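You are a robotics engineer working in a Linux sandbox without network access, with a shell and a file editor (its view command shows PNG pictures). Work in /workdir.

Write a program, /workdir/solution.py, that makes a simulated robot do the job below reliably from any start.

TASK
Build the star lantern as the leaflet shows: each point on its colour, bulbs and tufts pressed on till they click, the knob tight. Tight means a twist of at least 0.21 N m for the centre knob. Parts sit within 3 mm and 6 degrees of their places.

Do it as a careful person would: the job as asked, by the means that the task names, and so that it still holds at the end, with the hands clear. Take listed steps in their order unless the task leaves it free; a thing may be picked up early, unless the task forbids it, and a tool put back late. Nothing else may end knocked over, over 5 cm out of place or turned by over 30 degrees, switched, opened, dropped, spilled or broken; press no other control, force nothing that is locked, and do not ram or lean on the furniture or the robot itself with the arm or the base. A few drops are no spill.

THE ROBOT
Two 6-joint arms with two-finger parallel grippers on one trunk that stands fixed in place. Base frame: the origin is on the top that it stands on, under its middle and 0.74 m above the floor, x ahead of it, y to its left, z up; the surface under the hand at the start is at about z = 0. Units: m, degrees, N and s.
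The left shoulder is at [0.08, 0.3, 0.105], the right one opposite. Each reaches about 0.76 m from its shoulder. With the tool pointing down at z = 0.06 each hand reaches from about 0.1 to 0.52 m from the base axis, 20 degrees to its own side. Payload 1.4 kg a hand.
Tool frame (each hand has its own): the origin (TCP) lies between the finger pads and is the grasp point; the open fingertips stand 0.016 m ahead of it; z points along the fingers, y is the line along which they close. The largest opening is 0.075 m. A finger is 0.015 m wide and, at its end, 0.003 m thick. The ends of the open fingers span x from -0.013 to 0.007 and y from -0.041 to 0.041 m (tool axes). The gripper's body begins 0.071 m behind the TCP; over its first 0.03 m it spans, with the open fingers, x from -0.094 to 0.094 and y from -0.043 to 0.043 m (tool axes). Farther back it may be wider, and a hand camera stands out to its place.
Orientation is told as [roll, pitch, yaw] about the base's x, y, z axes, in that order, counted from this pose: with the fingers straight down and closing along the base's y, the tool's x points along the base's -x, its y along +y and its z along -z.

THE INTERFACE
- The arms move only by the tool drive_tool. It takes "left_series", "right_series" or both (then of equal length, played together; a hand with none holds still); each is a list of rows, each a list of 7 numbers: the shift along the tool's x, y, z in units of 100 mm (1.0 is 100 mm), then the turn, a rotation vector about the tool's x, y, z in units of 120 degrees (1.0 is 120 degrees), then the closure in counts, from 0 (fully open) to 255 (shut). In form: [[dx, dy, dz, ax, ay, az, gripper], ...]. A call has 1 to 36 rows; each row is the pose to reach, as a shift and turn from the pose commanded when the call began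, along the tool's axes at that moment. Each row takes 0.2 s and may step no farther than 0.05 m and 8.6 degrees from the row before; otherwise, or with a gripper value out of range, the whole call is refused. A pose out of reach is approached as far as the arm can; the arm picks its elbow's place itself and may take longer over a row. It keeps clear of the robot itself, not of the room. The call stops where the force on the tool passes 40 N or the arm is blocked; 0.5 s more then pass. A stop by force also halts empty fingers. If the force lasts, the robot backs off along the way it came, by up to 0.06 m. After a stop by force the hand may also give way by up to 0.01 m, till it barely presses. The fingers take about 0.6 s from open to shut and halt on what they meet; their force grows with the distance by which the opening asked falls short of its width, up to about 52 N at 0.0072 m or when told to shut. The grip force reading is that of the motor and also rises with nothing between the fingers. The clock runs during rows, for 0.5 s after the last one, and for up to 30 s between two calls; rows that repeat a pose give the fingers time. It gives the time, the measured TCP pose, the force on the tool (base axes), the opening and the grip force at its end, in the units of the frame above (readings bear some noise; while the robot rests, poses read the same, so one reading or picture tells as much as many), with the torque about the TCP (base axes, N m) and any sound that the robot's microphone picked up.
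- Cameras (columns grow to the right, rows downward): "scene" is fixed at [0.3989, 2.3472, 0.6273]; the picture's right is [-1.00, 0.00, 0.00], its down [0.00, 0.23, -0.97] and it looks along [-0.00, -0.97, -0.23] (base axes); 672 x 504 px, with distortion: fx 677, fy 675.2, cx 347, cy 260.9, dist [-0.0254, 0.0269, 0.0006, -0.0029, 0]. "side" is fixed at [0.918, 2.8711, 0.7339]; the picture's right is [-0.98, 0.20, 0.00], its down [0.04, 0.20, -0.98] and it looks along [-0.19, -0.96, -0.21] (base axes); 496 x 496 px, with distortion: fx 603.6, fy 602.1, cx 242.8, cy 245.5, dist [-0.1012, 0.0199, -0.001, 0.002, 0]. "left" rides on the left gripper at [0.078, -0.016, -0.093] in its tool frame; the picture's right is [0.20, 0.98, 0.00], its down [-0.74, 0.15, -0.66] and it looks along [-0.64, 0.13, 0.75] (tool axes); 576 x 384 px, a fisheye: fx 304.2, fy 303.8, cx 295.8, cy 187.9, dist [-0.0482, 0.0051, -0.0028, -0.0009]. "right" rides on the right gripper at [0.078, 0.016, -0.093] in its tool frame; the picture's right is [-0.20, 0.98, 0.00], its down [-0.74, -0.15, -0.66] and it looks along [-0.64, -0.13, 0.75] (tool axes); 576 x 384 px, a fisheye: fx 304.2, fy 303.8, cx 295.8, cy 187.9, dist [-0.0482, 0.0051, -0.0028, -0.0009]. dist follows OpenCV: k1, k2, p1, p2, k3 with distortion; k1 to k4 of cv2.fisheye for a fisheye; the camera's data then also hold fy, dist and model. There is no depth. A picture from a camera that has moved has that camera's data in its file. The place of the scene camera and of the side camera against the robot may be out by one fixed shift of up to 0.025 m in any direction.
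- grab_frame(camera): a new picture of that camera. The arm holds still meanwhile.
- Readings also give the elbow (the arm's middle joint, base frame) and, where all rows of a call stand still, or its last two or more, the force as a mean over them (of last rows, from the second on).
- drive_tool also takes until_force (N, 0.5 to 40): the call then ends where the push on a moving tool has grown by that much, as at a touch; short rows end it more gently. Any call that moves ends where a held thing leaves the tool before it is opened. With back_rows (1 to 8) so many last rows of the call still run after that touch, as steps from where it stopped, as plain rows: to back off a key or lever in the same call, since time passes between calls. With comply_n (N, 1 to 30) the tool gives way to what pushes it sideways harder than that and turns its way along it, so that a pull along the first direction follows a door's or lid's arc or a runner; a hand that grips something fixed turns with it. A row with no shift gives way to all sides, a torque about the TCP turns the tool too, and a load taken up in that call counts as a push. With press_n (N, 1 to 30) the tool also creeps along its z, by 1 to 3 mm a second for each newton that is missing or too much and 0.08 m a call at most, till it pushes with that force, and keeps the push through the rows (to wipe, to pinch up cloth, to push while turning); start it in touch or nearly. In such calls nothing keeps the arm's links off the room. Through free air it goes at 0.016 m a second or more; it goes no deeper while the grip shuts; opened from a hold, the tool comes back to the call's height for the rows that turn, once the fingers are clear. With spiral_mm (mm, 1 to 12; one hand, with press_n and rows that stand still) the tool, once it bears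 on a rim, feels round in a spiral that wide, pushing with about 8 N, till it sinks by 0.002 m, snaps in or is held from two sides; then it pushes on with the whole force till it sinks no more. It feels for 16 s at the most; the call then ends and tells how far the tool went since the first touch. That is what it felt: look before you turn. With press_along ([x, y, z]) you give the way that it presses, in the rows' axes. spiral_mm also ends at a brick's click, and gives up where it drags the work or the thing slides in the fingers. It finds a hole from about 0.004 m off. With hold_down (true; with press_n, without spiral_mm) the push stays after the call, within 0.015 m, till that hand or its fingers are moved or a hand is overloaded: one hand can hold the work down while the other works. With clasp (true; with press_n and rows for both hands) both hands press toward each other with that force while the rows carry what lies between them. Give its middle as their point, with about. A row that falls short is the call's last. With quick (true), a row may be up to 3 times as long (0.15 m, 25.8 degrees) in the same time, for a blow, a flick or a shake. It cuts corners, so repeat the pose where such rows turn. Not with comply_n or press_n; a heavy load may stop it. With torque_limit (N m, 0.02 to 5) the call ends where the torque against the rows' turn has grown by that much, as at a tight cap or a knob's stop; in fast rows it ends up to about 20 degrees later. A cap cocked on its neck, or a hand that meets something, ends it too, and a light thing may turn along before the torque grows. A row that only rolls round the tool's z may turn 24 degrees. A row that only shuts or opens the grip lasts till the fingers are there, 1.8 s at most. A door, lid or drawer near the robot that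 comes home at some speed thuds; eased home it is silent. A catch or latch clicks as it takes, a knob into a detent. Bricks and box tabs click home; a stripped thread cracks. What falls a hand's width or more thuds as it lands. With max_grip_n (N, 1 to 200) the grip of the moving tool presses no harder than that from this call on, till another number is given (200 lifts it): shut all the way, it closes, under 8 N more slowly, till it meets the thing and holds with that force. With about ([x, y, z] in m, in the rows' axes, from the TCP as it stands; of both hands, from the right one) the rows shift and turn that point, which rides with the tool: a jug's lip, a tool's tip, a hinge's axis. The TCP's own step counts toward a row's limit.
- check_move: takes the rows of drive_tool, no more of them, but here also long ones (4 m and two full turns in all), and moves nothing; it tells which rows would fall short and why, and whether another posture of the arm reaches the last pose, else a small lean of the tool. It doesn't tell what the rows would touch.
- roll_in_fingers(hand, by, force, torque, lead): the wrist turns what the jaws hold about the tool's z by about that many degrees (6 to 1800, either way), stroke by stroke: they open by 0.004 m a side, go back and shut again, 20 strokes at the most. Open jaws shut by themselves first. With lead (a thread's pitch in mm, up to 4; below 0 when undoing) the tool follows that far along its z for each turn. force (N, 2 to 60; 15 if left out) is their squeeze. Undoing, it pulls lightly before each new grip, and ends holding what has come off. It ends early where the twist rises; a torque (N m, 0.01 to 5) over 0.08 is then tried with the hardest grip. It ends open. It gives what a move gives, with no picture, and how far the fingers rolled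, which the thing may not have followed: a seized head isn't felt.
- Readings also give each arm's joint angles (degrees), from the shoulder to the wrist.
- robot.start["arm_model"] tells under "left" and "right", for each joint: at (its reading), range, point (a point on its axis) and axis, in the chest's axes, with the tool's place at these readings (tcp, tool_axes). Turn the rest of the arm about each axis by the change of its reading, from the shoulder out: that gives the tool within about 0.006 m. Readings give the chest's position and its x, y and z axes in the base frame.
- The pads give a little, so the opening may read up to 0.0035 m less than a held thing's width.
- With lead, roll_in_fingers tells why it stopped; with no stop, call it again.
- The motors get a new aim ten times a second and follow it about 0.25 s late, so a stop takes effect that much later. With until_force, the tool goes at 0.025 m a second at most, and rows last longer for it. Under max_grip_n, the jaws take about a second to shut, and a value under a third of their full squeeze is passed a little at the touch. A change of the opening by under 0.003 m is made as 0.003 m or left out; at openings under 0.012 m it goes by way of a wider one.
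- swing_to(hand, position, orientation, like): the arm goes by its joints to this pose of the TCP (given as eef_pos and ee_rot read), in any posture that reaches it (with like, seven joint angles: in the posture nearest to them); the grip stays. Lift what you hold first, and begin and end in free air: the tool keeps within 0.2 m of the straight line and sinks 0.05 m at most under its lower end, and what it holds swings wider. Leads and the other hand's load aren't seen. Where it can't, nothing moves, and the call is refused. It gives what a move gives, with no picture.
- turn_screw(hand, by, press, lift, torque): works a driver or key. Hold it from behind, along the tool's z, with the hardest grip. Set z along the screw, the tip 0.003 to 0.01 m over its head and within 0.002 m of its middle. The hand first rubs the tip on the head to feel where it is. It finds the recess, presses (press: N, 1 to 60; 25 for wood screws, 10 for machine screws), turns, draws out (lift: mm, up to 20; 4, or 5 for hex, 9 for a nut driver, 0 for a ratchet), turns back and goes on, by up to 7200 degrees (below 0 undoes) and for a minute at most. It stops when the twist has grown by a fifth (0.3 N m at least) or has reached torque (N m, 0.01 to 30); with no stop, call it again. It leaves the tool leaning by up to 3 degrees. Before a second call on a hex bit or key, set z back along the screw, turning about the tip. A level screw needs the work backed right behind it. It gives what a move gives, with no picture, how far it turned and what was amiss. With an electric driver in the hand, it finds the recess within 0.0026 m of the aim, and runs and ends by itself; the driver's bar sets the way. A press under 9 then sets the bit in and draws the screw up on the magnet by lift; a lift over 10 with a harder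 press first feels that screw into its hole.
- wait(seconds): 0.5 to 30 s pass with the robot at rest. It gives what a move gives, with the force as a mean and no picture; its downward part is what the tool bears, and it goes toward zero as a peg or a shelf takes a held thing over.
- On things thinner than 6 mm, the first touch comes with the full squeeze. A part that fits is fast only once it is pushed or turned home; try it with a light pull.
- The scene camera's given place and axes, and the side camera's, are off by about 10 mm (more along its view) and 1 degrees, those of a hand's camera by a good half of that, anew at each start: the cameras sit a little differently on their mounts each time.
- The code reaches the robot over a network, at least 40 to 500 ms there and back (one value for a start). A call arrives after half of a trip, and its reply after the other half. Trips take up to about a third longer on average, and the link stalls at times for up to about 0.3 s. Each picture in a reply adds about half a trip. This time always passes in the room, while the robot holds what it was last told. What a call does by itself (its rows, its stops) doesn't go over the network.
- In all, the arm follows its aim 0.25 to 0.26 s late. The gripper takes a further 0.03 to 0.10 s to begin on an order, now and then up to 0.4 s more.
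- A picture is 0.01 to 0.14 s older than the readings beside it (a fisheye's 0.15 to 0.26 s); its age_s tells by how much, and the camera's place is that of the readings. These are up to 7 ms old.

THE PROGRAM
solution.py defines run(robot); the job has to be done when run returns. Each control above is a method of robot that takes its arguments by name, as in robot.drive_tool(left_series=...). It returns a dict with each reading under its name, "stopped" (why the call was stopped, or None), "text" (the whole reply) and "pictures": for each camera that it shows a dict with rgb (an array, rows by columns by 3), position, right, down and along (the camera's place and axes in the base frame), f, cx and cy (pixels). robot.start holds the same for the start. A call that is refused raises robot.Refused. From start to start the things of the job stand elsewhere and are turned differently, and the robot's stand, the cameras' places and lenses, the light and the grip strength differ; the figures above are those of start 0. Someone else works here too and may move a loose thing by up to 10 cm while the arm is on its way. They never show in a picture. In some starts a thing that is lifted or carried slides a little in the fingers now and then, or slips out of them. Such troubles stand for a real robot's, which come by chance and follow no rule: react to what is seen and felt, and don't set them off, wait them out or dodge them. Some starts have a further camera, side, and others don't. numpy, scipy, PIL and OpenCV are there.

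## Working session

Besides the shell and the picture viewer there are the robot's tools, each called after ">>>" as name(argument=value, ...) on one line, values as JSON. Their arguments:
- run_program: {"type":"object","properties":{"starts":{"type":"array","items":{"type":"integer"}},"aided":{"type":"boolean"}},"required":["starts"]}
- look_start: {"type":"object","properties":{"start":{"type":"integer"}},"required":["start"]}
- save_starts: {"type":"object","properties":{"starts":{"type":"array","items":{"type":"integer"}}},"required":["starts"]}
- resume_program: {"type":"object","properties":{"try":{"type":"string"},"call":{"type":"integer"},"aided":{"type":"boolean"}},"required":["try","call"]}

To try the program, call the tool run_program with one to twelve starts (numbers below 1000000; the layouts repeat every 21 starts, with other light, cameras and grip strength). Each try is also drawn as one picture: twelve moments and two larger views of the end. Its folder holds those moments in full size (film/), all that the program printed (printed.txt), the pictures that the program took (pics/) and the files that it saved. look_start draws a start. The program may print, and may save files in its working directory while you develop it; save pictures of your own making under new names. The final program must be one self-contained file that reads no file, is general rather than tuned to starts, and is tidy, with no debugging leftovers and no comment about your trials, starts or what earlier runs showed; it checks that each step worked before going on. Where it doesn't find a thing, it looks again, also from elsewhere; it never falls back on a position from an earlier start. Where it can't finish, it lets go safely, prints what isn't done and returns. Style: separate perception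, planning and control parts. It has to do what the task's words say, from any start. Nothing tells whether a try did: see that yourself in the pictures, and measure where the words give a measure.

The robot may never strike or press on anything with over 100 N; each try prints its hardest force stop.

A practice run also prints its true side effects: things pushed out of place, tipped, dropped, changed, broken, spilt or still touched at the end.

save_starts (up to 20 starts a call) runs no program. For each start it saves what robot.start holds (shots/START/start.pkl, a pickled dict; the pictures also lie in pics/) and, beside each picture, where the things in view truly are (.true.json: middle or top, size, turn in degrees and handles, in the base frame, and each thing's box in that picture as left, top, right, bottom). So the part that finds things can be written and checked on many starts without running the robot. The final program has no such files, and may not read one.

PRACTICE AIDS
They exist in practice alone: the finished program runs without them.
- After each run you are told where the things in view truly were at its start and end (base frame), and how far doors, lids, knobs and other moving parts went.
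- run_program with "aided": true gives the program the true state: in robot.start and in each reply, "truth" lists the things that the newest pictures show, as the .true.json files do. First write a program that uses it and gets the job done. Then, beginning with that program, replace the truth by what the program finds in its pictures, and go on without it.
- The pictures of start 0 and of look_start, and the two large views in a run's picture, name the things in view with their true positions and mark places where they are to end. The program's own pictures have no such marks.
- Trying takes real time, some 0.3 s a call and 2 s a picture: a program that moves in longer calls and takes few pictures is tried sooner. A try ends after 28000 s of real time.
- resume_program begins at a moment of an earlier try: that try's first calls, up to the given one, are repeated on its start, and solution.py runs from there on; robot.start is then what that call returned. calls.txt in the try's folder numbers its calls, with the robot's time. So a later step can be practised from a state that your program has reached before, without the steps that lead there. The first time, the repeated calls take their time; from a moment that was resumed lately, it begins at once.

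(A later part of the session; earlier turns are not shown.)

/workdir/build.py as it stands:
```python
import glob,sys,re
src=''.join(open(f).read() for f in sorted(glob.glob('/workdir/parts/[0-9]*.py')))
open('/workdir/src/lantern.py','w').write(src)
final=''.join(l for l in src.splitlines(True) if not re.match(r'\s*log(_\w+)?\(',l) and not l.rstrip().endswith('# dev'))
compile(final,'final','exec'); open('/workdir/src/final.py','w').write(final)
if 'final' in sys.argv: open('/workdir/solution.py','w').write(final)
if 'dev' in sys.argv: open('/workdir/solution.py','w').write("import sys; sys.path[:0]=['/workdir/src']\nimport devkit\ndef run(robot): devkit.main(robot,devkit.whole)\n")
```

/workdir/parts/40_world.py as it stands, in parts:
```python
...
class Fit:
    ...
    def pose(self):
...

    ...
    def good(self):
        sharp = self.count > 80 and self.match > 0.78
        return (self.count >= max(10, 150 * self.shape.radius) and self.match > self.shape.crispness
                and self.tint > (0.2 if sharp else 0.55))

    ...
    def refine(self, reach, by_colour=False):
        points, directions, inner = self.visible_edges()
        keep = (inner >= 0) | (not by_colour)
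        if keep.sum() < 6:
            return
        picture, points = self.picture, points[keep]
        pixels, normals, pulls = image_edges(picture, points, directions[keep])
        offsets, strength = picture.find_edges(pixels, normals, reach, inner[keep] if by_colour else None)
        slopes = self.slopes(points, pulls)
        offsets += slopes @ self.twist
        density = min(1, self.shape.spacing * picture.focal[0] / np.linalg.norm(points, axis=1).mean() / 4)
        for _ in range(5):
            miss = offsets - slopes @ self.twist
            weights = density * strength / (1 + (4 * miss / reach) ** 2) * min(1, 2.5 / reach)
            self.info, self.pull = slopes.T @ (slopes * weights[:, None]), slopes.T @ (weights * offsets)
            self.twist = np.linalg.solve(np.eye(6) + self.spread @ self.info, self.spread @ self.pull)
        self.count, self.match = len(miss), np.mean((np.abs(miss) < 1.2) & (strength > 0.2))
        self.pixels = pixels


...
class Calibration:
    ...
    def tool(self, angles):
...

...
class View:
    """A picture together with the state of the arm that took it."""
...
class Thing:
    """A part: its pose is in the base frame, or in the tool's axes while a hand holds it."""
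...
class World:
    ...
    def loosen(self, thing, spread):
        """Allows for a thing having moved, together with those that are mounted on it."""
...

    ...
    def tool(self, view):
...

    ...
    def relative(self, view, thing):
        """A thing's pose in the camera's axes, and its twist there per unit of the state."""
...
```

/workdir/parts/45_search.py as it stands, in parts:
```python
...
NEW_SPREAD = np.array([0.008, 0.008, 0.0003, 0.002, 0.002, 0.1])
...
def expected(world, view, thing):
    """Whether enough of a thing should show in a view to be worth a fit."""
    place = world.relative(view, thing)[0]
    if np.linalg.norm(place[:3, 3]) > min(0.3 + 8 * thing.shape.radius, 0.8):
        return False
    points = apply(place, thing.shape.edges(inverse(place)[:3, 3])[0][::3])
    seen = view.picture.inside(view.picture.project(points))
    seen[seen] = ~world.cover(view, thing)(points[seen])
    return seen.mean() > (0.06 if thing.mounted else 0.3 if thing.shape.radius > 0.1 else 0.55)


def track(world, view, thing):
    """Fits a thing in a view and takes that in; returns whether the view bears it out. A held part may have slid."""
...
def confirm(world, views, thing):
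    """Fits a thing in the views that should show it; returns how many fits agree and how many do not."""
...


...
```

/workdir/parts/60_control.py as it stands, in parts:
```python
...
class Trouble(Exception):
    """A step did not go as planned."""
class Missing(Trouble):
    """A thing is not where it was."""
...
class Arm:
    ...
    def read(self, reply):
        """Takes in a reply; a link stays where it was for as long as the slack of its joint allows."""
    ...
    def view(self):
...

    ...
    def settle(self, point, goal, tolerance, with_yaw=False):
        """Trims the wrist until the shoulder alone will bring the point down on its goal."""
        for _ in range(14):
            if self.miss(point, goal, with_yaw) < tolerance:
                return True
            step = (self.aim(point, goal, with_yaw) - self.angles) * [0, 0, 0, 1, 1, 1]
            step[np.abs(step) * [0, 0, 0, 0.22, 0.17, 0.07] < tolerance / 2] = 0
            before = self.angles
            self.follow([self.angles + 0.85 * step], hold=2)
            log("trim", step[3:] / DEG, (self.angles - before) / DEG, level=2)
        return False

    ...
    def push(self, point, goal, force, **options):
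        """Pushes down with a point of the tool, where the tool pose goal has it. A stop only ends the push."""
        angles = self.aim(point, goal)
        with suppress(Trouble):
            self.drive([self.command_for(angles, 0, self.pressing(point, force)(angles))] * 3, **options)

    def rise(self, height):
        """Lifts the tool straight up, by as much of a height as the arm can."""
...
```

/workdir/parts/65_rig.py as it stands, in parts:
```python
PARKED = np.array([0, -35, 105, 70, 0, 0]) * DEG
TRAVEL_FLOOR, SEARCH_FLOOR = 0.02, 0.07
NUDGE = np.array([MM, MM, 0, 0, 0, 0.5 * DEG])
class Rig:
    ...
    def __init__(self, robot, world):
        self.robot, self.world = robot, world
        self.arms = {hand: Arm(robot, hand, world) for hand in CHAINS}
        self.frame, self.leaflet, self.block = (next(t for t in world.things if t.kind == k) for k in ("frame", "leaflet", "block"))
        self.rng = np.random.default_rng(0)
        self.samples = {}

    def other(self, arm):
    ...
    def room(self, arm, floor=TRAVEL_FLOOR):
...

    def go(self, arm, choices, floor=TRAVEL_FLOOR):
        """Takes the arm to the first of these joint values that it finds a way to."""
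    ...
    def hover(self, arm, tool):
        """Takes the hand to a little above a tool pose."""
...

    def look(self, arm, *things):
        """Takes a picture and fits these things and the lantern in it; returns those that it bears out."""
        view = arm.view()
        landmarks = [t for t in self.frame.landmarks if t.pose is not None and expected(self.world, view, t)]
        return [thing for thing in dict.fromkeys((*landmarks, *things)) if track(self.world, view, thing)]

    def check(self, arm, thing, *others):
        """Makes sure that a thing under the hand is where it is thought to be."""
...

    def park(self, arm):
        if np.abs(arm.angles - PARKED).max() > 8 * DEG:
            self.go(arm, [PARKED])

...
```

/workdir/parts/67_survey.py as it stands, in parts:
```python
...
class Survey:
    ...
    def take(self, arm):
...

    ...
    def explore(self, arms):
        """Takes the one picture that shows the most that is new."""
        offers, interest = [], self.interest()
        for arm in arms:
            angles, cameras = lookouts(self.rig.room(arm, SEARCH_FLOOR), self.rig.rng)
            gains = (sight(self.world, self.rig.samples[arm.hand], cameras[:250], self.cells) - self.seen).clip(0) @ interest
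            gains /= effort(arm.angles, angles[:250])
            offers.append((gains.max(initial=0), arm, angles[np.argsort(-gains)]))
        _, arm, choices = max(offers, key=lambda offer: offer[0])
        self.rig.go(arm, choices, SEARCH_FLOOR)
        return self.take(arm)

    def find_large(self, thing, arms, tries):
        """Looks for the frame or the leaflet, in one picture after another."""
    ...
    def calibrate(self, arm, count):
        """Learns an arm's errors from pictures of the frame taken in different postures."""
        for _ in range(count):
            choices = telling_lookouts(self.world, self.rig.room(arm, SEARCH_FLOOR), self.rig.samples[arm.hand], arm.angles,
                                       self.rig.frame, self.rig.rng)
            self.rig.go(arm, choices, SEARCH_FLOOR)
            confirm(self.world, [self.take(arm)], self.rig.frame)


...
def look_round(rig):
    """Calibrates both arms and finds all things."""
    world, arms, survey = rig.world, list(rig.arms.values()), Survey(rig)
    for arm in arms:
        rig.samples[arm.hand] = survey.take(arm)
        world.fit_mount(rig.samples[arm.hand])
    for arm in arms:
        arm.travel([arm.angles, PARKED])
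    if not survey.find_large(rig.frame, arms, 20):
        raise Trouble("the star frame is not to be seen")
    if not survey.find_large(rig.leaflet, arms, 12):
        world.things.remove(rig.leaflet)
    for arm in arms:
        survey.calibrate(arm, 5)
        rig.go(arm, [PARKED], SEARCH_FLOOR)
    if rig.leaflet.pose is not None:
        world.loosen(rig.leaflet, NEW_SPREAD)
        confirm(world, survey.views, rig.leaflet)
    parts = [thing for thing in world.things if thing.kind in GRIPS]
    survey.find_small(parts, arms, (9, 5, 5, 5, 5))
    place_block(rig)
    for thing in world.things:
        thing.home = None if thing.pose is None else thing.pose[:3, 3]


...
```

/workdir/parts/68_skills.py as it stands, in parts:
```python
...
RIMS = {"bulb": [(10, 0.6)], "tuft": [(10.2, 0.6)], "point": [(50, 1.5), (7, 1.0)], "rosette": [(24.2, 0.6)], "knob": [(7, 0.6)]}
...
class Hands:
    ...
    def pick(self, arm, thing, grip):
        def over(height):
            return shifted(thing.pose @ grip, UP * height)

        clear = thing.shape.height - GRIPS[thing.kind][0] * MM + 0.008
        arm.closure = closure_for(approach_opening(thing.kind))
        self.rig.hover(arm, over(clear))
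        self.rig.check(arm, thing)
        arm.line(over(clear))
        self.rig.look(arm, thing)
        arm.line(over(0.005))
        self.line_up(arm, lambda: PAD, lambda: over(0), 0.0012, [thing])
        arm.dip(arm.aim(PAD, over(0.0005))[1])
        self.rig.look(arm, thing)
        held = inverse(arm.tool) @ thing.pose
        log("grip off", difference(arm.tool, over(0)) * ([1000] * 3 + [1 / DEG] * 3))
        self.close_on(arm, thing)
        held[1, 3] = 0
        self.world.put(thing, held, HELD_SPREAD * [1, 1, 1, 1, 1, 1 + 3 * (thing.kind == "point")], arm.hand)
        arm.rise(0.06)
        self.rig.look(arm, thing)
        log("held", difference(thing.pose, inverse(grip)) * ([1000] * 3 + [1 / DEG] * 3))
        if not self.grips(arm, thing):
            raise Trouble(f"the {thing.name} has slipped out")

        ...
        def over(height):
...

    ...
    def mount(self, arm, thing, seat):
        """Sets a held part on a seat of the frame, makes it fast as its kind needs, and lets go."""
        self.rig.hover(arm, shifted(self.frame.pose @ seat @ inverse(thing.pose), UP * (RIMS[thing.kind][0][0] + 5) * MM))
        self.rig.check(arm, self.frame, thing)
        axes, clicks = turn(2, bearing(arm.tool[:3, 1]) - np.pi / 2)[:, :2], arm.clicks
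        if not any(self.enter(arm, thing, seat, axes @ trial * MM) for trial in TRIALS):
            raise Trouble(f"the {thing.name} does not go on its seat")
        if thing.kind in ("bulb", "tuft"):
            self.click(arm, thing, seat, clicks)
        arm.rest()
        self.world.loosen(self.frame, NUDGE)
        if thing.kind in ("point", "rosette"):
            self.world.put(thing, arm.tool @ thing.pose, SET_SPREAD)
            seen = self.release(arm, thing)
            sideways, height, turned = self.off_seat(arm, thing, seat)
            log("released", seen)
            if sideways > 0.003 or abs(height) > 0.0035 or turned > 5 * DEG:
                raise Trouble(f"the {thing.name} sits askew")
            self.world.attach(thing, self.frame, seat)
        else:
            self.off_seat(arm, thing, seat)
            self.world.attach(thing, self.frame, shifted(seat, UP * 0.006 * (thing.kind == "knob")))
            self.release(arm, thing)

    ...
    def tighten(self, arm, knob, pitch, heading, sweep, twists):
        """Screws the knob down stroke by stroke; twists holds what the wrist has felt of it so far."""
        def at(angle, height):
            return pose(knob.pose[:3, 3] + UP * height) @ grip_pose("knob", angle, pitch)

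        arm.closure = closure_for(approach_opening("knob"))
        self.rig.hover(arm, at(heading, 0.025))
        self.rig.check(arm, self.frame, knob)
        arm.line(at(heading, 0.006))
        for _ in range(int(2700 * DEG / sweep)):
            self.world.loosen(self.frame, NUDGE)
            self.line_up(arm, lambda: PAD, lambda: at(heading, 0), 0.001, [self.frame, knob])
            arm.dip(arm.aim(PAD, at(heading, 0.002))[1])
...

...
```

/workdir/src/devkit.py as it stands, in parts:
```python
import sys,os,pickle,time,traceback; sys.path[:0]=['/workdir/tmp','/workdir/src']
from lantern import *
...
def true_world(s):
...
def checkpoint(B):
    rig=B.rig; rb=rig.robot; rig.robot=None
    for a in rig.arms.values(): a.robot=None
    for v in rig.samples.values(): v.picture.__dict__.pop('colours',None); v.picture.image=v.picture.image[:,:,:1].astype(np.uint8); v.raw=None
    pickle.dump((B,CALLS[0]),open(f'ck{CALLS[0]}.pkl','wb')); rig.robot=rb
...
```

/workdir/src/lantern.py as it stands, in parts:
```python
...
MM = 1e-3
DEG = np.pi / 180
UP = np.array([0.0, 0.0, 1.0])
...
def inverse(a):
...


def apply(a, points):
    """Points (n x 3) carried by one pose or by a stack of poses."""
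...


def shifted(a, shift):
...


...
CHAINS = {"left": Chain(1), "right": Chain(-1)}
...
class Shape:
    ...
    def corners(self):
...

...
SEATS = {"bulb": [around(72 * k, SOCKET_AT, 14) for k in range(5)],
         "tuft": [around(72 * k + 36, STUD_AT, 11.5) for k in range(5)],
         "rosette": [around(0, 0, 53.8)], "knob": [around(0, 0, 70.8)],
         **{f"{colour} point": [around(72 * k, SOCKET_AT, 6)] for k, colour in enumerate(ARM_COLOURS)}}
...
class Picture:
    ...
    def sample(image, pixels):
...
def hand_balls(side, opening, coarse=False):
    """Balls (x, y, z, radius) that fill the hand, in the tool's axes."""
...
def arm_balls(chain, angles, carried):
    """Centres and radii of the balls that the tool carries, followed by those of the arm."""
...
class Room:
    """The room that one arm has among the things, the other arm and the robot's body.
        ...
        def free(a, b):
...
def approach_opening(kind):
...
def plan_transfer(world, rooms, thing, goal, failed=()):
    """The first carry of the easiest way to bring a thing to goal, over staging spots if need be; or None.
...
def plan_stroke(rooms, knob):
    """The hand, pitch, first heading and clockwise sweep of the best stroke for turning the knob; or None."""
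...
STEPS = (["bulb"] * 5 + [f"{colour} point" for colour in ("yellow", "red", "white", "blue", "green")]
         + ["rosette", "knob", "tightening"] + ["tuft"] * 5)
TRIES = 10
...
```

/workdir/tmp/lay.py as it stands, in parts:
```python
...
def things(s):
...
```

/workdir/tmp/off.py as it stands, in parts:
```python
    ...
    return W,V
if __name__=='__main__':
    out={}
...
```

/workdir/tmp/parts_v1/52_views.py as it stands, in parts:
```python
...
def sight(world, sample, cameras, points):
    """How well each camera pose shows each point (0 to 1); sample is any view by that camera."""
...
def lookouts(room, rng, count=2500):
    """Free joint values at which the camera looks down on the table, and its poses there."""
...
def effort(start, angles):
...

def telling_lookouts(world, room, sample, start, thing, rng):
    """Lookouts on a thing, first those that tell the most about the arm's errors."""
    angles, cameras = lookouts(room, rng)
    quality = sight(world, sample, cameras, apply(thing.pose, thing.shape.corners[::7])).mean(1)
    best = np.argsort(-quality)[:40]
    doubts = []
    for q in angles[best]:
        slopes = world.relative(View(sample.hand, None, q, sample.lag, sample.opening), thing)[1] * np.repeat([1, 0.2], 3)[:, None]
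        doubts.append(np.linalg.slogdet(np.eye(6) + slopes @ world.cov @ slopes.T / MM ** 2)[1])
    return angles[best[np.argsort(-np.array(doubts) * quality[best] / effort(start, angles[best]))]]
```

View /workdir/runs/027_start5/film.png

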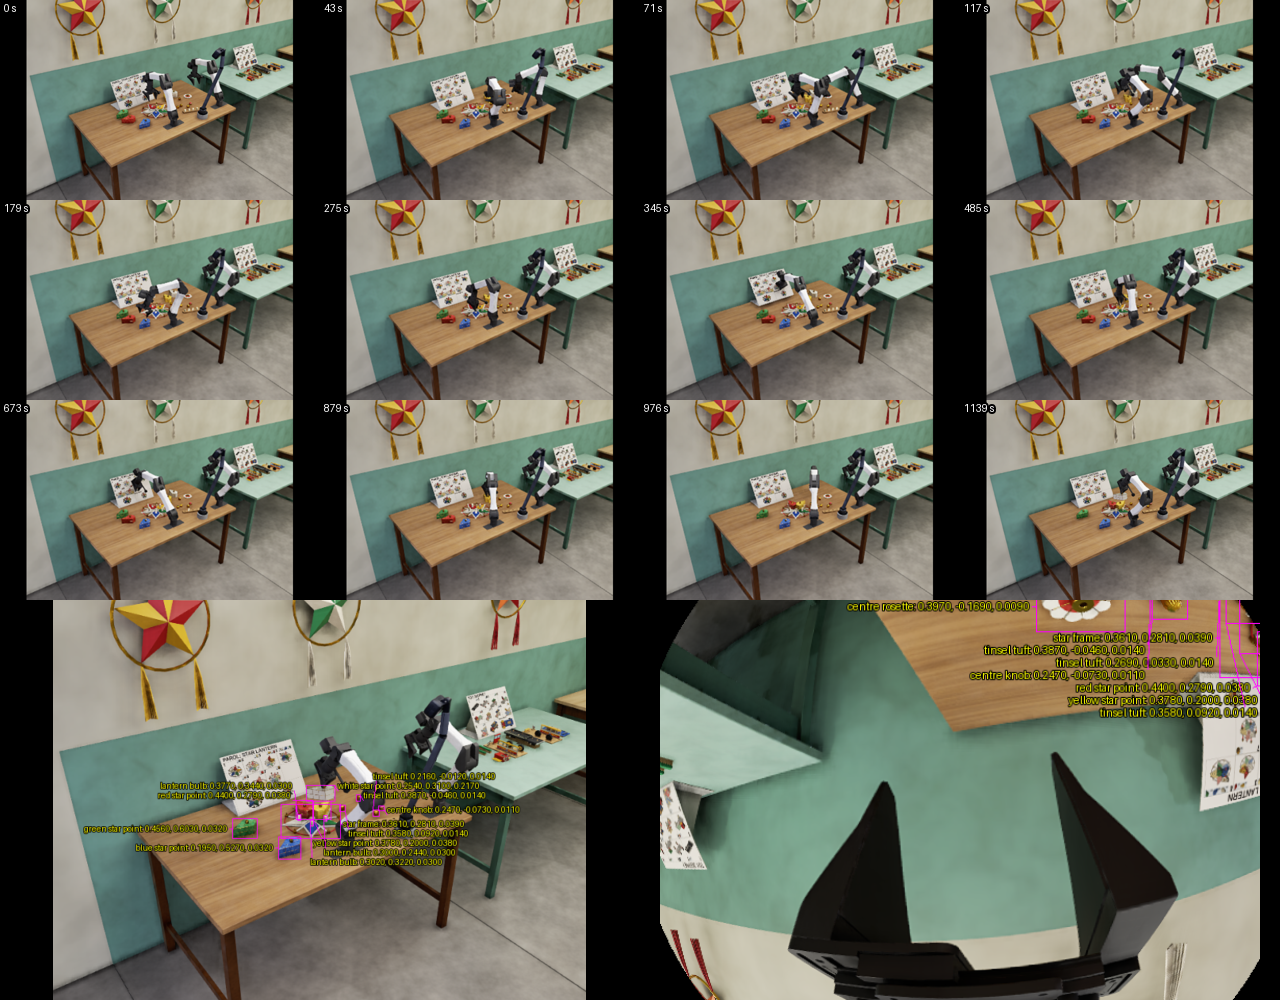

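```bash
cd /workdir && python tmp/z.py 027_start5 "[-6,-4,-2,-1]" "(0,0,0)" 2 500
```

```text
(no output)
```

View /workdir/tmp/a.png

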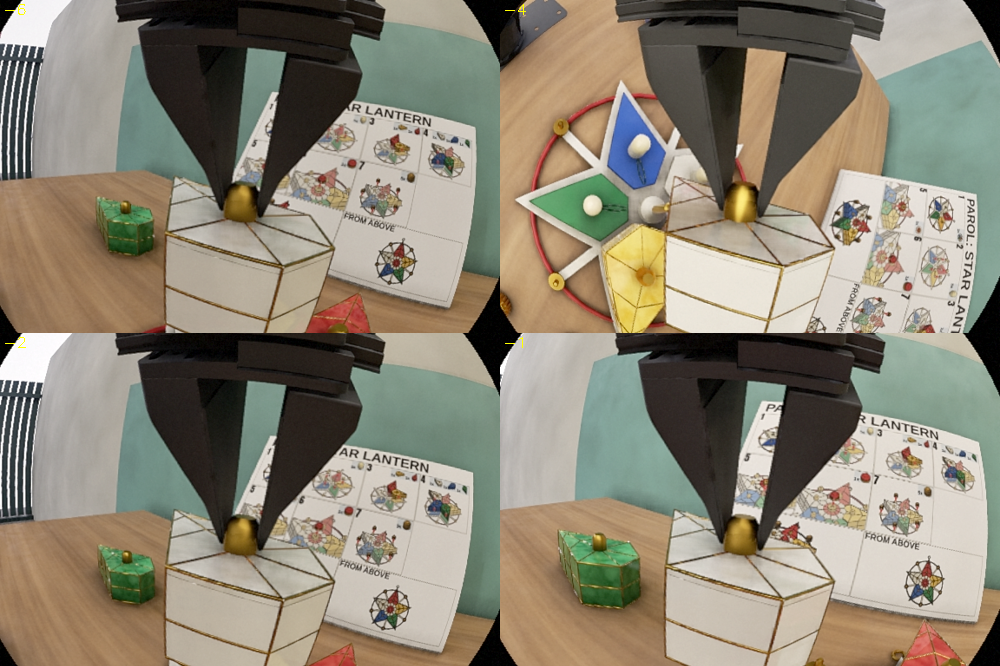

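```bash
cd /workdir && python - <<'E'
import re
def sub(f,a,b,n=1):
    s=open(f).read(); assert s.count(a)>=1,(f,a); open(f,'w').write(s.replace(a,b) if n==0 else s.replace(a,b,n))
sub('parts/40_world.py','self.count >= max(10, 150 * self.shape.radius)','self.count >= np.clip(150 * self.shape.radius, 10, 24)')
sub('parts/40_world.py','        self.pixels = pixels\n','        self.pixels = pixels  # dev\n')
sub('parts/60_control.py','            before = self.angles\n','            before = self.angles  # dev\n')
sub('parts/45_search.py','return seen.mean() > (0.06 if thing.mounted else 0.3 if thing.shape.radius > 0.1 else 0.55)',
 'return seen.mean() > (0.06 if thing.mounted else 0.3 if thing.shape.radius > 0.1 or thing.seat is not None else 0.55)')
sub('parts/52_views.py','''def telling_lookouts(world, room, sample, start, thing, rng):
    """Lookouts on a thing, first those that tell the most about the arm's errors."""
    angles, cameras = lookouts(room, rng)
    quality = sight(world, sample, cameras, apply(thing.pose, thing.shape.corners[::7])).mean(1)
    best = np.argsort(-quality)[:40]
    doubts = []
    for q in angles[best]:
        slopes = world.relative(View(sample.hand, None, q, sample.lag, sample.opening), thing)[1] * np.repeat([1, 0.2], 3)[:, None]
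        doubts.append(np.linalg.slogdet(np.eye(6) + slopes @ world.cov @ slopes.T / MM ** 2)[1])
    return angles[best[np.argsort(-np.array(doubts) * quality[best] / effort(start, angles[best]))]]
''','''def lookouts_on(world, room, sample, start, thing, rng):
    """Lookouts on a thing, first those that are near and tell the most about its place and the arm's errors."""
    angles, cameras = lookouts(room, rng)
    quality = sight(world, sample, cameras, apply(thing.pose, thing.shape.corners[::7])).mean(1)
    best = np.argsort(-quality)[:40]
    doubts = []
    for q in angles[best]:
        slopes = world.relative(View(sample.hand, None, q, sample.lag, sample.opening), thing)[1] * np.repeat([1, 0.2], 3)[:, None]
        doubts.append(np.linalg.slogdet(np.eye(6) + slopes @ world.cov @ slopes.T / MM ** 2)[1])
    return angles[best[np.argsort(-np.array(doubts) * quality[best] / effort(start, angles[best]))]]
''')
sub('parts/67_survey.py','''            choices = telling_lookouts(self.world, self.rig.room(arm, SEARCH_FLOOR), self.rig.samples[arm.hand], arm.angles,
                                       self.rig.frame, self.rig.rng)
            self.rig.go(arm, choices, SEARCH_FLOOR)
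''','''            self.rig.face(arm, self.rig.frame, self.rig.samples[arm.hand])
''')
s=open('parts/65_rig.py').read()
a=s.index('    def look(self'); b=s.index('    def park(')
s=s[:a]+'''    def face(self, arm, thing, sample):
        """Turns the arm's camera on a thing; sample is a view by it with the hand as it is."""
        self.go(arm, lookouts_on(self.world, self.room(arm, SEARCH_FLOOR), sample, arm.angles, thing, self.rng), SEARCH_FLOOR)

    def look(self, arm, *things):
        """Takes a picture and fits these things and the lantern in it; returns those that it bears out."""
        self.view = arm.view()
        landmarks = [t for t in self.frame.landmarks if t.pose is not None and expected(self.world, self.view, t)]
        return [thing for thing in dict.fromkeys((*landmarks, *things)) if track(self.world, self.view, thing)]

    def approach(self, arm, tool, thing, *others):
        """Takes the hand over the pose tool() and makes sure that the thing there is where it is thought to be."""
        def shows(spread):
            self.world.loosen(thing, spread)
            return set(self.look(arm, thing, *others)) & set(thing.landmarks)

        self.hover(arm, tool())
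        if shows(NUDGE / 2 if thing is self.frame else 4 * NUDGE):
            return
        for _ in range(2):
            self.face(arm, thing, self.view)
            if shows(3 * NUDGE):
                self.hover(arm, tool())
                return
        raise Missing(thing)

'''+s[b:]
s=s.replace("        self.samples = {}\n","        self.samples, self.view = {}, None\n")
open('parts/65_rig.py','w').write(s)
sub('parts/68_skills.py','''        self.rig.hover(arm, over(clear))
        self.rig.check(arm, thing)
''','''        self.rig.approach(arm, lambda: over(clear), thing)
''')
sub('parts/68_skills.py','''        self.rig.hover(arm, shifted(self.frame.pose @ seat @ inverse(thing.pose), UP * (RIMS[thing.kind][0][0] + 5) * MM))
        self.rig.check(arm, self.frame, thing)
''','''        above = shifted(seat, UP * (RIMS[thing.kind][0][0] + 5) * MM)
        self.rig.approach(arm, lambda: self.frame.pose @ above @ inverse(thing.pose), self.frame, thing)
''')
sub('parts/68_skills.py','''        self.rig.hover(arm, at(heading, 0.025))
        self.rig.check(arm, self.frame, knob)
''','''        self.rig.approach(arm, lambda: at(heading, 0.025), self.frame, knob)
''')
sub('parts/67_survey.py','''    if not survey.find_large(rig.frame, arms, 20):
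        raise Trouble("the star frame is not to be seen")
    if not survey.find_large(rig.leaflet, arms, 12):
        world.things.remove(rig.leaflet)
''','''    for thing in (rig.frame, rig.leaflet):
        if not survey.find_large(thing, arms, 24):
            raise Trouble(f"the {thing.name} is not to be seen")
''')
sub('parts/67_survey.py','''    if rig.leaflet.pose is not None:
        world.loosen(rig.leaflet, NEW_SPREAD)
        confirm(world, survey.views, rig.leaflet)
''','''    world.loosen(rig.leaflet, NEW_SPREAD)
    confirm(world, survey.views, rig.leaflet)
''')
sub('parts/67_survey.py','''        self.rig.go(arm, choices, SEARCH_FLOOR)
        return self.take(arm)
''','''        with suppress(Trouble):
            self.rig.go(arm, choices, SEARCH_FLOOR)
        return self.take(arm)
''')
sub('src/devkit.py',"    for a in rig.arms.values(): a.robot=None\n","    rig.view=None\n    for a in rig.arms.values(): a.robot=None\n")
E
python build.py dev; cat > tmp/sim.py <<'E'
import sys; sys.path[:0]=['/workdir/src']
from devkit import *
def rooms(W,t):
    return {h:Room(W,h,approach_opening(t.kind),arm_balls(CHAINS[o],PARKED,hand_balls(CHAINS[o].side,0,True)),None,[t]) for h,o in (('left','right'),('right','left'))}
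def world(s):
    W=true_world(s); fr=[t for t in W.things if t.kind=='frame'][0]; W.things[-2].pose=fr.pose@pose([.19,0,0])
    for t in W.things: t.home=t.pose[:3,3]
    return W,fr
def simulate(W,fr,steps=STEPS):
    out=[]; free={n:list(v) for n,v in SEATS.items()}; done=[]; last={}
    for name in steps:
        if name=='tightening':
            st=plan_stroke(rooms(W,t),t); out.append('T XXX' if st is None else f'T {st[0][0]}{st[1]/DEG:.0f}/{st[3]/DEG:.0f}'); continue
        c=[t for t in W.things if t.name==name and t not in done]
        if not c:
            if name not in last: last[name]=[t for t in W.things if t.kind=='tuft'][0].pose@pose([-.03,.03,0])
            t=Thing(name,globals()[name+'_shape']()); t.pose=last[name]; t.home=t.pose[:3,3]; W.things.append(t)
        else: t=c[0]
        last[name]=t.pose; goal=fr.pose@free[name].pop(0); txt=name[:3]
        for _ in range(4):
            tr=plan_transfer(W,rooms(W,t),t,goal)
            if tr is None: txt+=' XXX'; break
            txt+=f' {tr.hand[0]}{tr.pitch/DEG:.0f}/{tr.cost:.0f}'
            if tr.staging is None: break
            t.pose=tr.staging
        t.pose=goal; done.append(t); out.append(txt)
    return '|'.join(out).replace('bul ','').replace('tuf ','')
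if __name__=='__main__':
  for s in map(int,sys.argv[1:]) if len(sys.argv)>1 else range(21):
    t0=time.time(); W,fr=world(s); print(s,simulate(W,fr),f'{time.time()-t0:.0f}s')
E
```

```text
(no output)
```

>>> run_program(starts=[2,5], aided=true)

```text
start 2: the program ran to its end; ended at 2353 s after 1644 calls; force stops 0; side effects: none; picture: runs/028_start2/film.png
truly, at the start (base frame, m): star frame middle [0.475, 0.17, 0.039], turned -130.0 degrees; red star point middle [0.644, 0.362, 0.032], turned 40.0 degrees; yellow star point middle [0.36, -0.051, 0.032], turned -39.0 degrees; green star point middle [0.744, 0.295, 0.032], turned 54.0 degrees; blue star point middle [0.546, 0.474, 0.032], turned 44.0 degrees; white star point middle [0.299, -0.149, 0.032], turned -41.0 degrees; centre rosette middle [0.217, -0.249, 0.009], turned -120.0 degrees; lantern bulb middle [0.211, 0.133, 0.022], turned -159.0 degrees; lantern bulb middle [0.172, 0.118, 0.022], turned -159.0 degrees; lantern bulb middle [0.133, 0.103, 0.022], turned -159.0 degrees; lantern bulb middle [0.094, 0.087, 0.022], turned -159.0 degrees; lantern bulb middle [0.055, 0.072, 0.022], turned -159.0 degrees; tinsel tuft middle [0.272, 0.061, 0.014], turned -153.0 degrees; tinsel tuft middle [0.245, 0.004, 0.014], turned -136.0 degrees; tinsel tuft middle [0.193, -0.019, 0.014], turned -122.0 degrees; tinsel tuft middle [0.233, -0.064, 0.014], turned -99.0 degrees
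truly, at the end (base frame, m): star frame middle [0.474, 0.169, 0.039], turned -130.0 degrees; red star point middle [0.535, 0.119, 0.038], turned -40.0 degrees; yellow star point middle [0.437, 0.095, 0.038], turned -112.0 degrees; green star point middle [0.385, 0.179, 0.038], turned 176.0 degrees; blue star point middle [0.448, 0.255, 0.038], turned 104.0 degrees; white star point middle [0.541, 0.219, 0.038], turned 33.0 degrees; centre rosette middle [0.469, 0.174, 0.062], turned -87.0 degrees; tinsel tuft middle [0.519, 0.299, 0.025], turned -113.0 degrees; tinsel tuft middle [0.503, 0.042, 0.025], turned -106.0 degrees; tinsel tuft middle [0.355, 0.101, 0.025], turned -74.0 degrees; tinsel tuft middle [0.604, 0.164, 0.025], turned -102.0 degrees; tinsel tuft middle [0.365, 0.26, 0.025], turned -29.0 degrees; centre knob middle [0.469, 0.173, 0.081], turned 127.0 degrees; bulb block middle [0.133, 0.104, 0.008], turned -158.0 degrees

start 5: the program ran to its end; ended at 1580 s after 1045 calls; force stops 0; side effects: none; picture: runs/028_start5/film.png
truly, at the start (base frame, m): star frame middle [0.36, 0.282, 0.039], turned -91.0 degrees; red star point middle [0.341, 0.603, 0.032], turned 78.0 degrees; yellow star point middle [0.466, 0.063, 0.032], turned -3.0 degrees; green star point middle [0.456, 0.603, 0.032], turned 98.0 degrees; blue star point middle [0.195, 0.527, 0.032], turned 103.0 degrees; white star point middle [0.518, -0.057, 0.032], turned 2.0 degrees; centre rosette middle [0.397, -0.169, 0.009], turned -98.0 degrees; lantern bulb middle [0.157, 0.079, 0.022], turned -109.0 degrees; lantern bulb middle [0.143, 0.04, 0.022], turned -109.0 degrees; lantern bulb middle [0.129, 0.0, 0.022], turned -109.0 degrees; lantern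 bulb middle [0.115, -0.04, 0.022], turned -109.0 degrees; tinsel tuft middle [0.264, 0.081, 0.014], turned -95.0 degrees; tinsel tuft middle [0.358, 0.092, 0.014], turned -112.0 degrees; tinsel tuft middle [0.387, -0.046, 0.014], turned -99.0 degrees; tinsel tuft middle [0.269, 0.033, 0.014], turned -87.0 degrees; tinsel tuft middle [0.216, -0.012, 0.014], turned -124.0 degrees
truly, at the end (base frame, m): star frame middle [0.352, 0.282, 0.039], turned -92.0 degrees; red star point middle [0.431, 0.28, 0.038], turned -1.0 degrees; yellow star point middle [0.37, 0.201, 0.038], turned -74.0 degrees; green star point middle [0.277, 0.234, 0.038], turned -146.0 degrees; blue star point middle [0.279, 0.333, 0.038], turned 142.0 degrees; white star point middle [0.374, 0.361, 0.038], turned 71.0 degrees; centre rosette middle [0.345, 0.282, 0.062], turned -54.0 degrees; tinsel tuft middle [0.457, 0.358, 0.025], turned -31.0 degrees; tinsel tuft middle [0.308, 0.411, 0.025], turned 25.0 degrees; tinsel tuft middle [0.453, 0.2, 0.025], turned -77.0 degrees; tinsel tuft middle [0.211, 0.286, 0.025], turned 2.0 degrees; tinsel tuft middle [0.301, 0.155, 0.025], turned -99.0 degrees; centre knob middle [0.346, 0.282, 0.081], turned -145.0 degrees; bulb block middle [0.13, 0.003, 0.008], turned -109.0 degrees; lantern leaflet middle [0.645, 0.369, 0.133], turned -86.0 degrees
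```

```bash
cd /workdir && python tmp/sum.py 028
```

```text
##### 028_start2
   TRUTH blue star point [0.502, 0.501, 0.032] 45.0 tilt 0 [0.0, 0.063] 
   SURVEY leaflet [ 0.22 -0.  ] -3, red  1, whit 1, blue 0, gree 1, yell 2, rose 2, knob 999, tuft 1, tuft 1, tuft 68, tuft 1, tuft 1, bulb 1, bulb 1, bulb 2, bulb 1, bulb 3 
   TRUTH white star point [0.543, 0.219, 0.038] 33.0 tilt 0 [0.006, 0.069] 
   !! TROUBLE the blue point is not where it was @552 <blue point le>
   TRUTH blue star point [0.45, 0.256, 0.038] 104.0 tilt 0 [0.006, 0.069] 
   TRUTH green star point [0.465, 0.44, 0.032] 99.0 tilt 0 [0.0, 0.063] 
   !! TROUBLE the hand does not line up @767 <rosette left >
   !! TROUBLE the hand does not line up @847 <rosette left >
   TRUTH centre rosette [0.467, 0.42, 0.009] -46.0 tilt 0 [0.0, 0.018] 
   risen 0.56 
   DONE 
   retries: [('rosette lef', '858', 4)] bad fits 25 / 865 forces [16, 22, 27, 22, 27, 16, 16, 16, 16, 10] ['checkpoint 1643 left 0 cpu 142']
##### 028_start5
   SURVEY leaflet [0.2  0.09] 7, red  3, whit 4, blue 5, gree 4, yell 3, rose 4, knob 999, tuft 1, tuft 2, tuft 3, tuft 2, tuft 2, bulb 43, bulb 1, bulb 2, bulb 3, bulb 3 
   TRUTH yellow star point [0.378, 0.201, 0.038] -74.0 tilt 0 [0.006, 0.069] 
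   TRUTH white star point [0.42, 0.275, 0.175] 98.0 tilt 61 [0.1, 0.25] 
   TRUTH white star point [0.382, 0.361, 0.038] 71.0 tilt 0 [0.006, 0.069] 
   TRUTH blue star point [0.287, 0.333, 0.038] 142.0 tilt 0 [0.006, 0.069] 
   TRUTH green star point [0.221, 0.51, 0.032] 169.0 tilt 0 [0.0, 0.063] 
   TRUTH green star point [0.284, 0.234, 0.038] -146.0 tilt 0 [0.006, 0.069] 
   risen 3.48 
   TRUTH red star point [0.432, 0.28, 0.038] -1.0 tilt 0 [0.006, 0.069] 
   TRUTH white star point [0.374, 0.361, 0.038] 71.0 tilt 0 [0.006, 0.069] 
   TRUTH yellow star point [0.37, 0.201, 0.038] -74.0 tilt 0 [0.006, 0.069] 
   TRUTH star frame [0.352, 0.282, 0.039] -92.0 tilt 0 [-0.001, 0.078] 
   DONE 
   retries: [] bad fits 2 / 622 forces [27, 22, 27, 27, 22, 16, 16, 10, 16, 10] ['checkpoint 1044 left 0 cpu 88']
```

View /workdir/runs/028_start2/film.png

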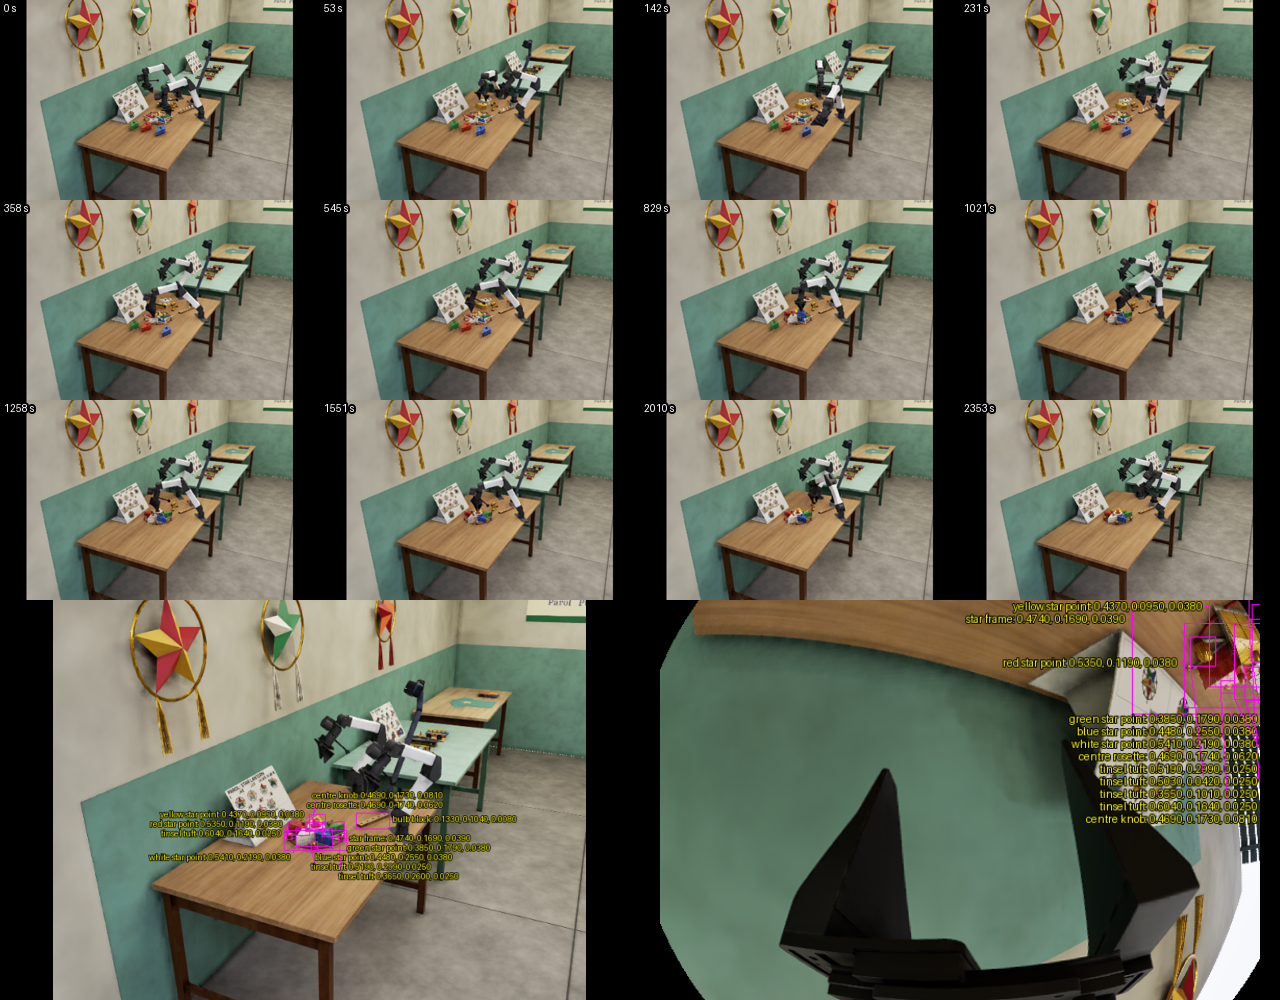

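```bash
cd /workdir && grep -n "^ *==" runs/028_start2/log.txt | cut -c1-110; awk '/== rosette left/{f=1} f' runs/028_start2/log.txt | grep -v "fit #.*good1" | sed -n 1,75p | cut -c1-140
```

```text
35:  == bulb left cost 1.60 pitch 15 [0.22 0.13]  @66
93:  == bulb left cost 1.60 pitch 10 [0.18 0.12]  @114
183:  == bulb left cost 1.80 pitch 15 [0.14 0.1 ]  @191
254:  == bulb left cost 1.80 pitch 10 [0.1  0.09]  @251
299:  == bulb left cost 2.90 pitch 25 [0.06 0.07]  @287
382:  == yellow point left cost 1.10 pitch 20 [ 0.35 -0.04]  @362
441:  == red point left cost 2.40 pitch 40 [0.63 0.35]  @407
517:  == white point left cost 0.80 pitch 25 [ 0.29 -0.14]  @467
620:  == blue point left cost 1.50 pitch 25 [0.53 0.46]  @546
631:  == blue point left cost 1.10 pitch 20 [0.49 0.49]  @560
712:  == green point left cost 8.60 pitch 60 [0.74 0.28] [0.47 0.42] @606
742:  == green point left cost 1.10 pitch 20 [0.47 0.42]  @641
834:  == rosette left cost 3.70 pitch 50 [ 0.22 -0.25]  @676
1077:  == rosette left cost 0.50 pitch 15 [0.47 0.42]  @858
1198:  == knob left cost 3.70 pitch 15 [ 0.02 -0.11]  @928
1309:  == tighten left [ 20.  60. 150.] @992
1618:  == tuft left cost 0.70 pitch 10 [ 0.2  -0.02]  @1266
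1745:  == tuft left cost 0.70 pitch 15 [ 0.19 -0.11]  @1366
1835:  == tuft left cost 0.80 pitch 15 [0.28 0.06]  @1436
1955:  == tuft left cost 1.10 pitch 25 [0.25 0.  ]  @1513
2032:  == tuft left cost 4.10 pitch 40 [ 0.24 -0.06]  @1572
  == rosette left cost 3.70 pitch 50 [ 0.22 -0.25]  @676
  miss 4.66 
    trim [-1.07 -1.07  0.  ] [ 0.02  0.01 -0.04 -0.81 -0.86 -0.07] 
  miss 0.60 
  grip off [-0.5  -0.22 -0.3   0.08 -0.26  0.69] 
  opening 0.0266 39.30 
  held [-0.49  0.13 -0.33  0.7   0.05  0.33] 
  seat rosette [-3.72 -1.13 25.38 -0.28  0.78 -0.  ]
  miss 4.25 
    trim [-1.13  0.1   0.  ] [ 0.04  0.    0.06 -0.47  0.   -0.  ] 
    trim [-0.74  0.2   0.  ] [ 0.    0.    0.01 -0.03 -0.06 -0.08] 
    trim [-0.74  0.25  0.  ] [0. 0. 0. 0. 0. 0.] 
    trim [-0.74  0.25  0.  ] [ 0.  0.  0. -0.  0.  0.] 
    trim [-0.74  0.25  0.  ] [ 0.01  0.   -0.01  0.05  0.08  0.03] 
    trim [-0.77  0.19  0.  ] [-0.03  0.    0.   -0.03 -0.06 -0.  ] 
    trim [-0.74  0.19  0.  ] [0. 0. 0. 0. 0. 0.] 
    trim [-0.74  0.19  0.  ] [ 0.  0.  0. -0.  0.  0.] 
    trim [-0.74  0.19  0.  ] [0. 0. 0. 0. 0. 0.] 
    trim [-0.74  0.19  0.  ] [-0.   -0.   -0.   -0.01 -0.01 -0.  ] 
    trim [-0.73  0.18  0.  ] [ 0.  0.  0. -0.  0.  0.] 
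    trim [-0.73  0.18  0.  ] [0. 0. 0. 0. 0. 0.] 
    trim [-0.73  0.18  0.  ] [ 0.  0.  0. -0.  0.  0.] 
    trim [-0.73  0.18  0.  ] [0. 0. 0. 0. 0. 0.] 
  miss 2.78 
    trim [-0.74  0.1   0.  ] [ 0.01  0.01 -0.01  0.02  0.02  0.  ] 
    trim [-0.75  0.11  0.  ] [ 0.  0.  0. -0.  0.  0.] 
    trim [-0.75  0.11  0.  ] [ 0.01  0.01  0.09 -0.17  0.05 -0.  ] 
    trim [-0.7   0.07  0.  ] [ 0. -0.  0.  0.  0.  0.] 
    trim [-0.7   0.07  0.  ] [ 0.  0.  0. -0.  0.  0.] 
    trim [-0.7   0.07  0.  ] [0. 0. 0. 0. 0. 0.] 
    trim [-0.7   0.07  0.  ] [-0.   -0.   -0.   -0.01  0.   -0.01] 
    trim [-0.69  0.    0.  ] [ 0.02 -0.   -0.   -0.    0.06  0.  ] 
    trim [-0.69  0.    0.  ] [0. 0. 0. 0. 0. 0.] 
    trim [-0.69  0.    0.  ] [ 0.  0.  0. -0.  0.  0.] 
    trim [-0.69  0.    0.  ] [0. 0. 0. 0. 0. 0.] 
    trim [-0.69  0.    0.  ] [ 0.  0.  0. -0.  0.  0.] 
    trim [-0.69  0.    0.  ] [ 0.   -0.   -0.01  0.04  0.08  0.05] 
    trim [-0.72  0.    0.  ] [ 0.  0.  0. -0.  0.  0.] 
  miss 2.77 
    trim [-0.72  0.    0.  ] [-0.01  0.01  0.02 -0.07 -0.09 -0.  ] 
    trim [-0.68  0.    0.  ] [ 0.01 -0.   -0.02  0.06  0.07  0.  ] 
    trim [-0.72  0.    0.  ] [-0.01  0.01  0.02 -0.06 -0.07 -0.  ] 
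    trim [-0.68  0.    0.  ] [0. 0. 0. 0. 0. 0.] 
    trim [-0.68  0.    0.  ] [-0.   -0.01  0.02 -0.    0.   -0.  ] 
    trim [-0.71  0.    0.  ] [-0.   -0.    0.01 -0.03 -0.01 -0.  ] 
    trim [-0.7  0.   0. ] [0. 0. 0. 0. 0. 0.] 
    trim [-0.7  0.   0. ] [ 0.  0.  0. -0.  0.  0.] 
    trim [-0.7  0.   0. ] [ 0.   -0.    0.02 -0.02 -0.   -0.  ] 
    trim [-0.69  0.    0.  ] [0. 0. 0. 0. 0. 0.] 
    trim [-0.7  0.   0. ] [ 0.   -0.   -0.01  0.   -0.   -0.  ] 
    trim [-0.69  0.    0.  ] [ 0.  0.  0. -0.  0.  0.] 
    trim [-0.69  0.    0.  ] [0. 0. 0. 0. 0. 0.] 
    trim [-0.69  0.    0.  ] [ 0.  0.  0. -0.  0.  0.] 
  miss 2.66 
    trim [-0.7  0.   0. ] [ 0.   -0.    0.   -0.02 -0.   -0.  ] 
    trim [-0.68  0.    0.  ] [0. 0. 0. 0. 0. 0.] 
    trim [-0.68  0.    0.  ] [ 0.  0.  0. -0.  0.  0.] 
    trim [-0.68  0.    0.  ] [0. 0. 0. 0. 0. 0.] 
    trim [-0.68  0.    0.  ] [ 0.  0.  0. -0.  0.  0.] 
    trim [-0.68  0.    0.  ] [0. 0. 0. 0. 0. 0.] 
    trim [-0.68  0.    0.  ] [ 0.  0.  0. -0.  0.  0.] 
    trim [-0.68  0.    0.  ] [0. 0. 0. 0. 0. 0.] 
    trim [-0.68  0.    0.  ] [ 0.  0.  0. -0.  0.  0.] 
    trim [-0.68  0.    0.  ] [0. 0. 0. 0. 0. 0.] 
    trim [-0.68  0.    0.  ] [ 0.    0.    0.01 -0.02 -0.   -0.  ] 
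    trim [-0.67  0.    0.  ] [0. 0. 0. 0. 0. 0.] 
    trim [-0.67  0.    0.  ] [ 0.  0.  0. -0.  0.  0.] 
    trim [-0.67  0.    0.  ] [0. 0. 0. 0. 0. 0.] 
  miss 2.60 
    trim [-0.68  0.    0.  ] [0. 0. 0. 0. 0. 0.] 
    trim [-0.68  0.    0.  ] [ 0.  0.  0. -0.  0.  0.] 
    trim [-0.68  0.    0.  ] [0. 0. 0. 0. 0. 0.] 
    trim [-0.68  0.    0.  ] [ 0.    0.02 -0.01  0.   -0.   -0.  ] 
    trim [-0.68  0.    0.  ] [ 0.  0.  0. -0.  0.  0.] 
    trim [-0.68  0.    0.  ] [0. 0. 0. 0. 0. 0.] 
```

```bash
cd /workdir && for s in 2 5; do grep "^  knob\|== tighten\|seat knob" runs/028_start$s/log.txt | cut -c1-170 | (head -6; echo ...; tail -5); done; grep -c "^  knob" runs/028_start*/log.txt;  grep "^  knob" runs/028_start2/log.txt | tail -4 | cut -c1-200; grep "^  knob" runs/028_start5/log.txt | cut -c1-200
```

```text
  seat knob [-2.62  0.58  7.25  0.32  1.05  0.  ]
  seat knob [-0.36 -0.08  6.22  0.04  1.34  0.  ]
  seat knob [ 0.16 -0.93  6.06 -0.77  1.22 -0.  ]
  == tighten left [ 20.  60. 150.] @992
  knob 150 [ 0.12  0.19 77.3 ] -39.38 [0.14 0.12 0.14 0.11 0.12 0.13] 
  knob 150 [-0.17  0.41 76.56] -39.30 [0.18 0.19 0.14 0.12 0.09 0.15] 
...
  seat knob [-0.73  1.06 10.19  0.16  0.47  0.  ]
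  seat knob [ 0.24  0.07  6.54  0.1   1.68 -0.  ]
  seat knob [-6.99 -3.38  6.12 -2.05  2.85 -0.  ]
  == tighten left [ 10.  90. 195.] @683
  knob 195 [-0.3   0.22 76.97] -1.10 [0.14 0.13 0.17 0.09 0.1  0.12 0.12 0.1 ] 
  knob 195 [-0.04  0.29 76.25] -1.16 [0.13 0.2  0.09 0.13 0.12 0.09 0.12 0.13] 
...
runs/028_start2/log.txt:13
runs/028_start5/log.txt:10
  knob 150 [-0.06  0.5  72.42] -39.26 [0.14 0.17 0.15 0.13 0.12 0.09] 
  knob 150 [-0.21  0.56 71.97] -39.36 [0.17 0.15 0.14 0.09 0.09 0.12] 
  knob 150 [-0.1   0.46 71.37] -39.27 [0.21 0.15 0.19 0.15 0.14 0.12] 
  knob 116 [ 0.01  0.33 71.  ] -39.23 [0.18 0.13 0.15 0.35 0.49 0.51] 
  knob 195 [-0.3   0.22 76.97] -1.10 [0.14 0.13 0.17 0.09 0.1  0.12 0.12 0.1 ] 
  knob 195 [-0.04  0.29 76.25] -1.16 [0.13 0.2  0.09 0.13 0.12 0.09 0.12 0.13] 
  knob 195 [ 0.    0.32 75.59] -1.11 [0.12 0.14 0.12 0.14 0.14 0.09 0.1  0.11] 
  knob 195 [-0.06  0.44 74.96] -1.25 [0.13 0.14 0.14 0.15 0.15 0.13 0.14 0.12] 
  knob 195 [ 0.06  0.38 74.25] -1.04 [0.11 0.14 0.12 0.12 0.09 0.1  0.06 0.13] 
  knob 195 [ 0.01  0.52 73.63] -1.05 [0.16 0.11 0.15 0.12 0.14 0.13 0.1  0.15] 
  knob 195 [-0.12  0.49 72.95] -1.19 [0.12 0.16 0.14 0.1  0.1  0.16 0.09 0.09] 
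  knob 195 [ 0.05  0.33 72.2 ] -1.02 [0.13 0.12 0.12 0.1  0.1  0.12 0.14 0.08] 
  knob 195 [-0.02  0.29 71.51] -1.05 [0.15 0.1  0.19 0.11 0.09 0.07 0.11 0.09] 
  knob 166 [-0.05  0.3  70.94] -1.17 [0.15 0.13 0.13 0.1  0.07 0.37 0.42 0.5 ] 
```

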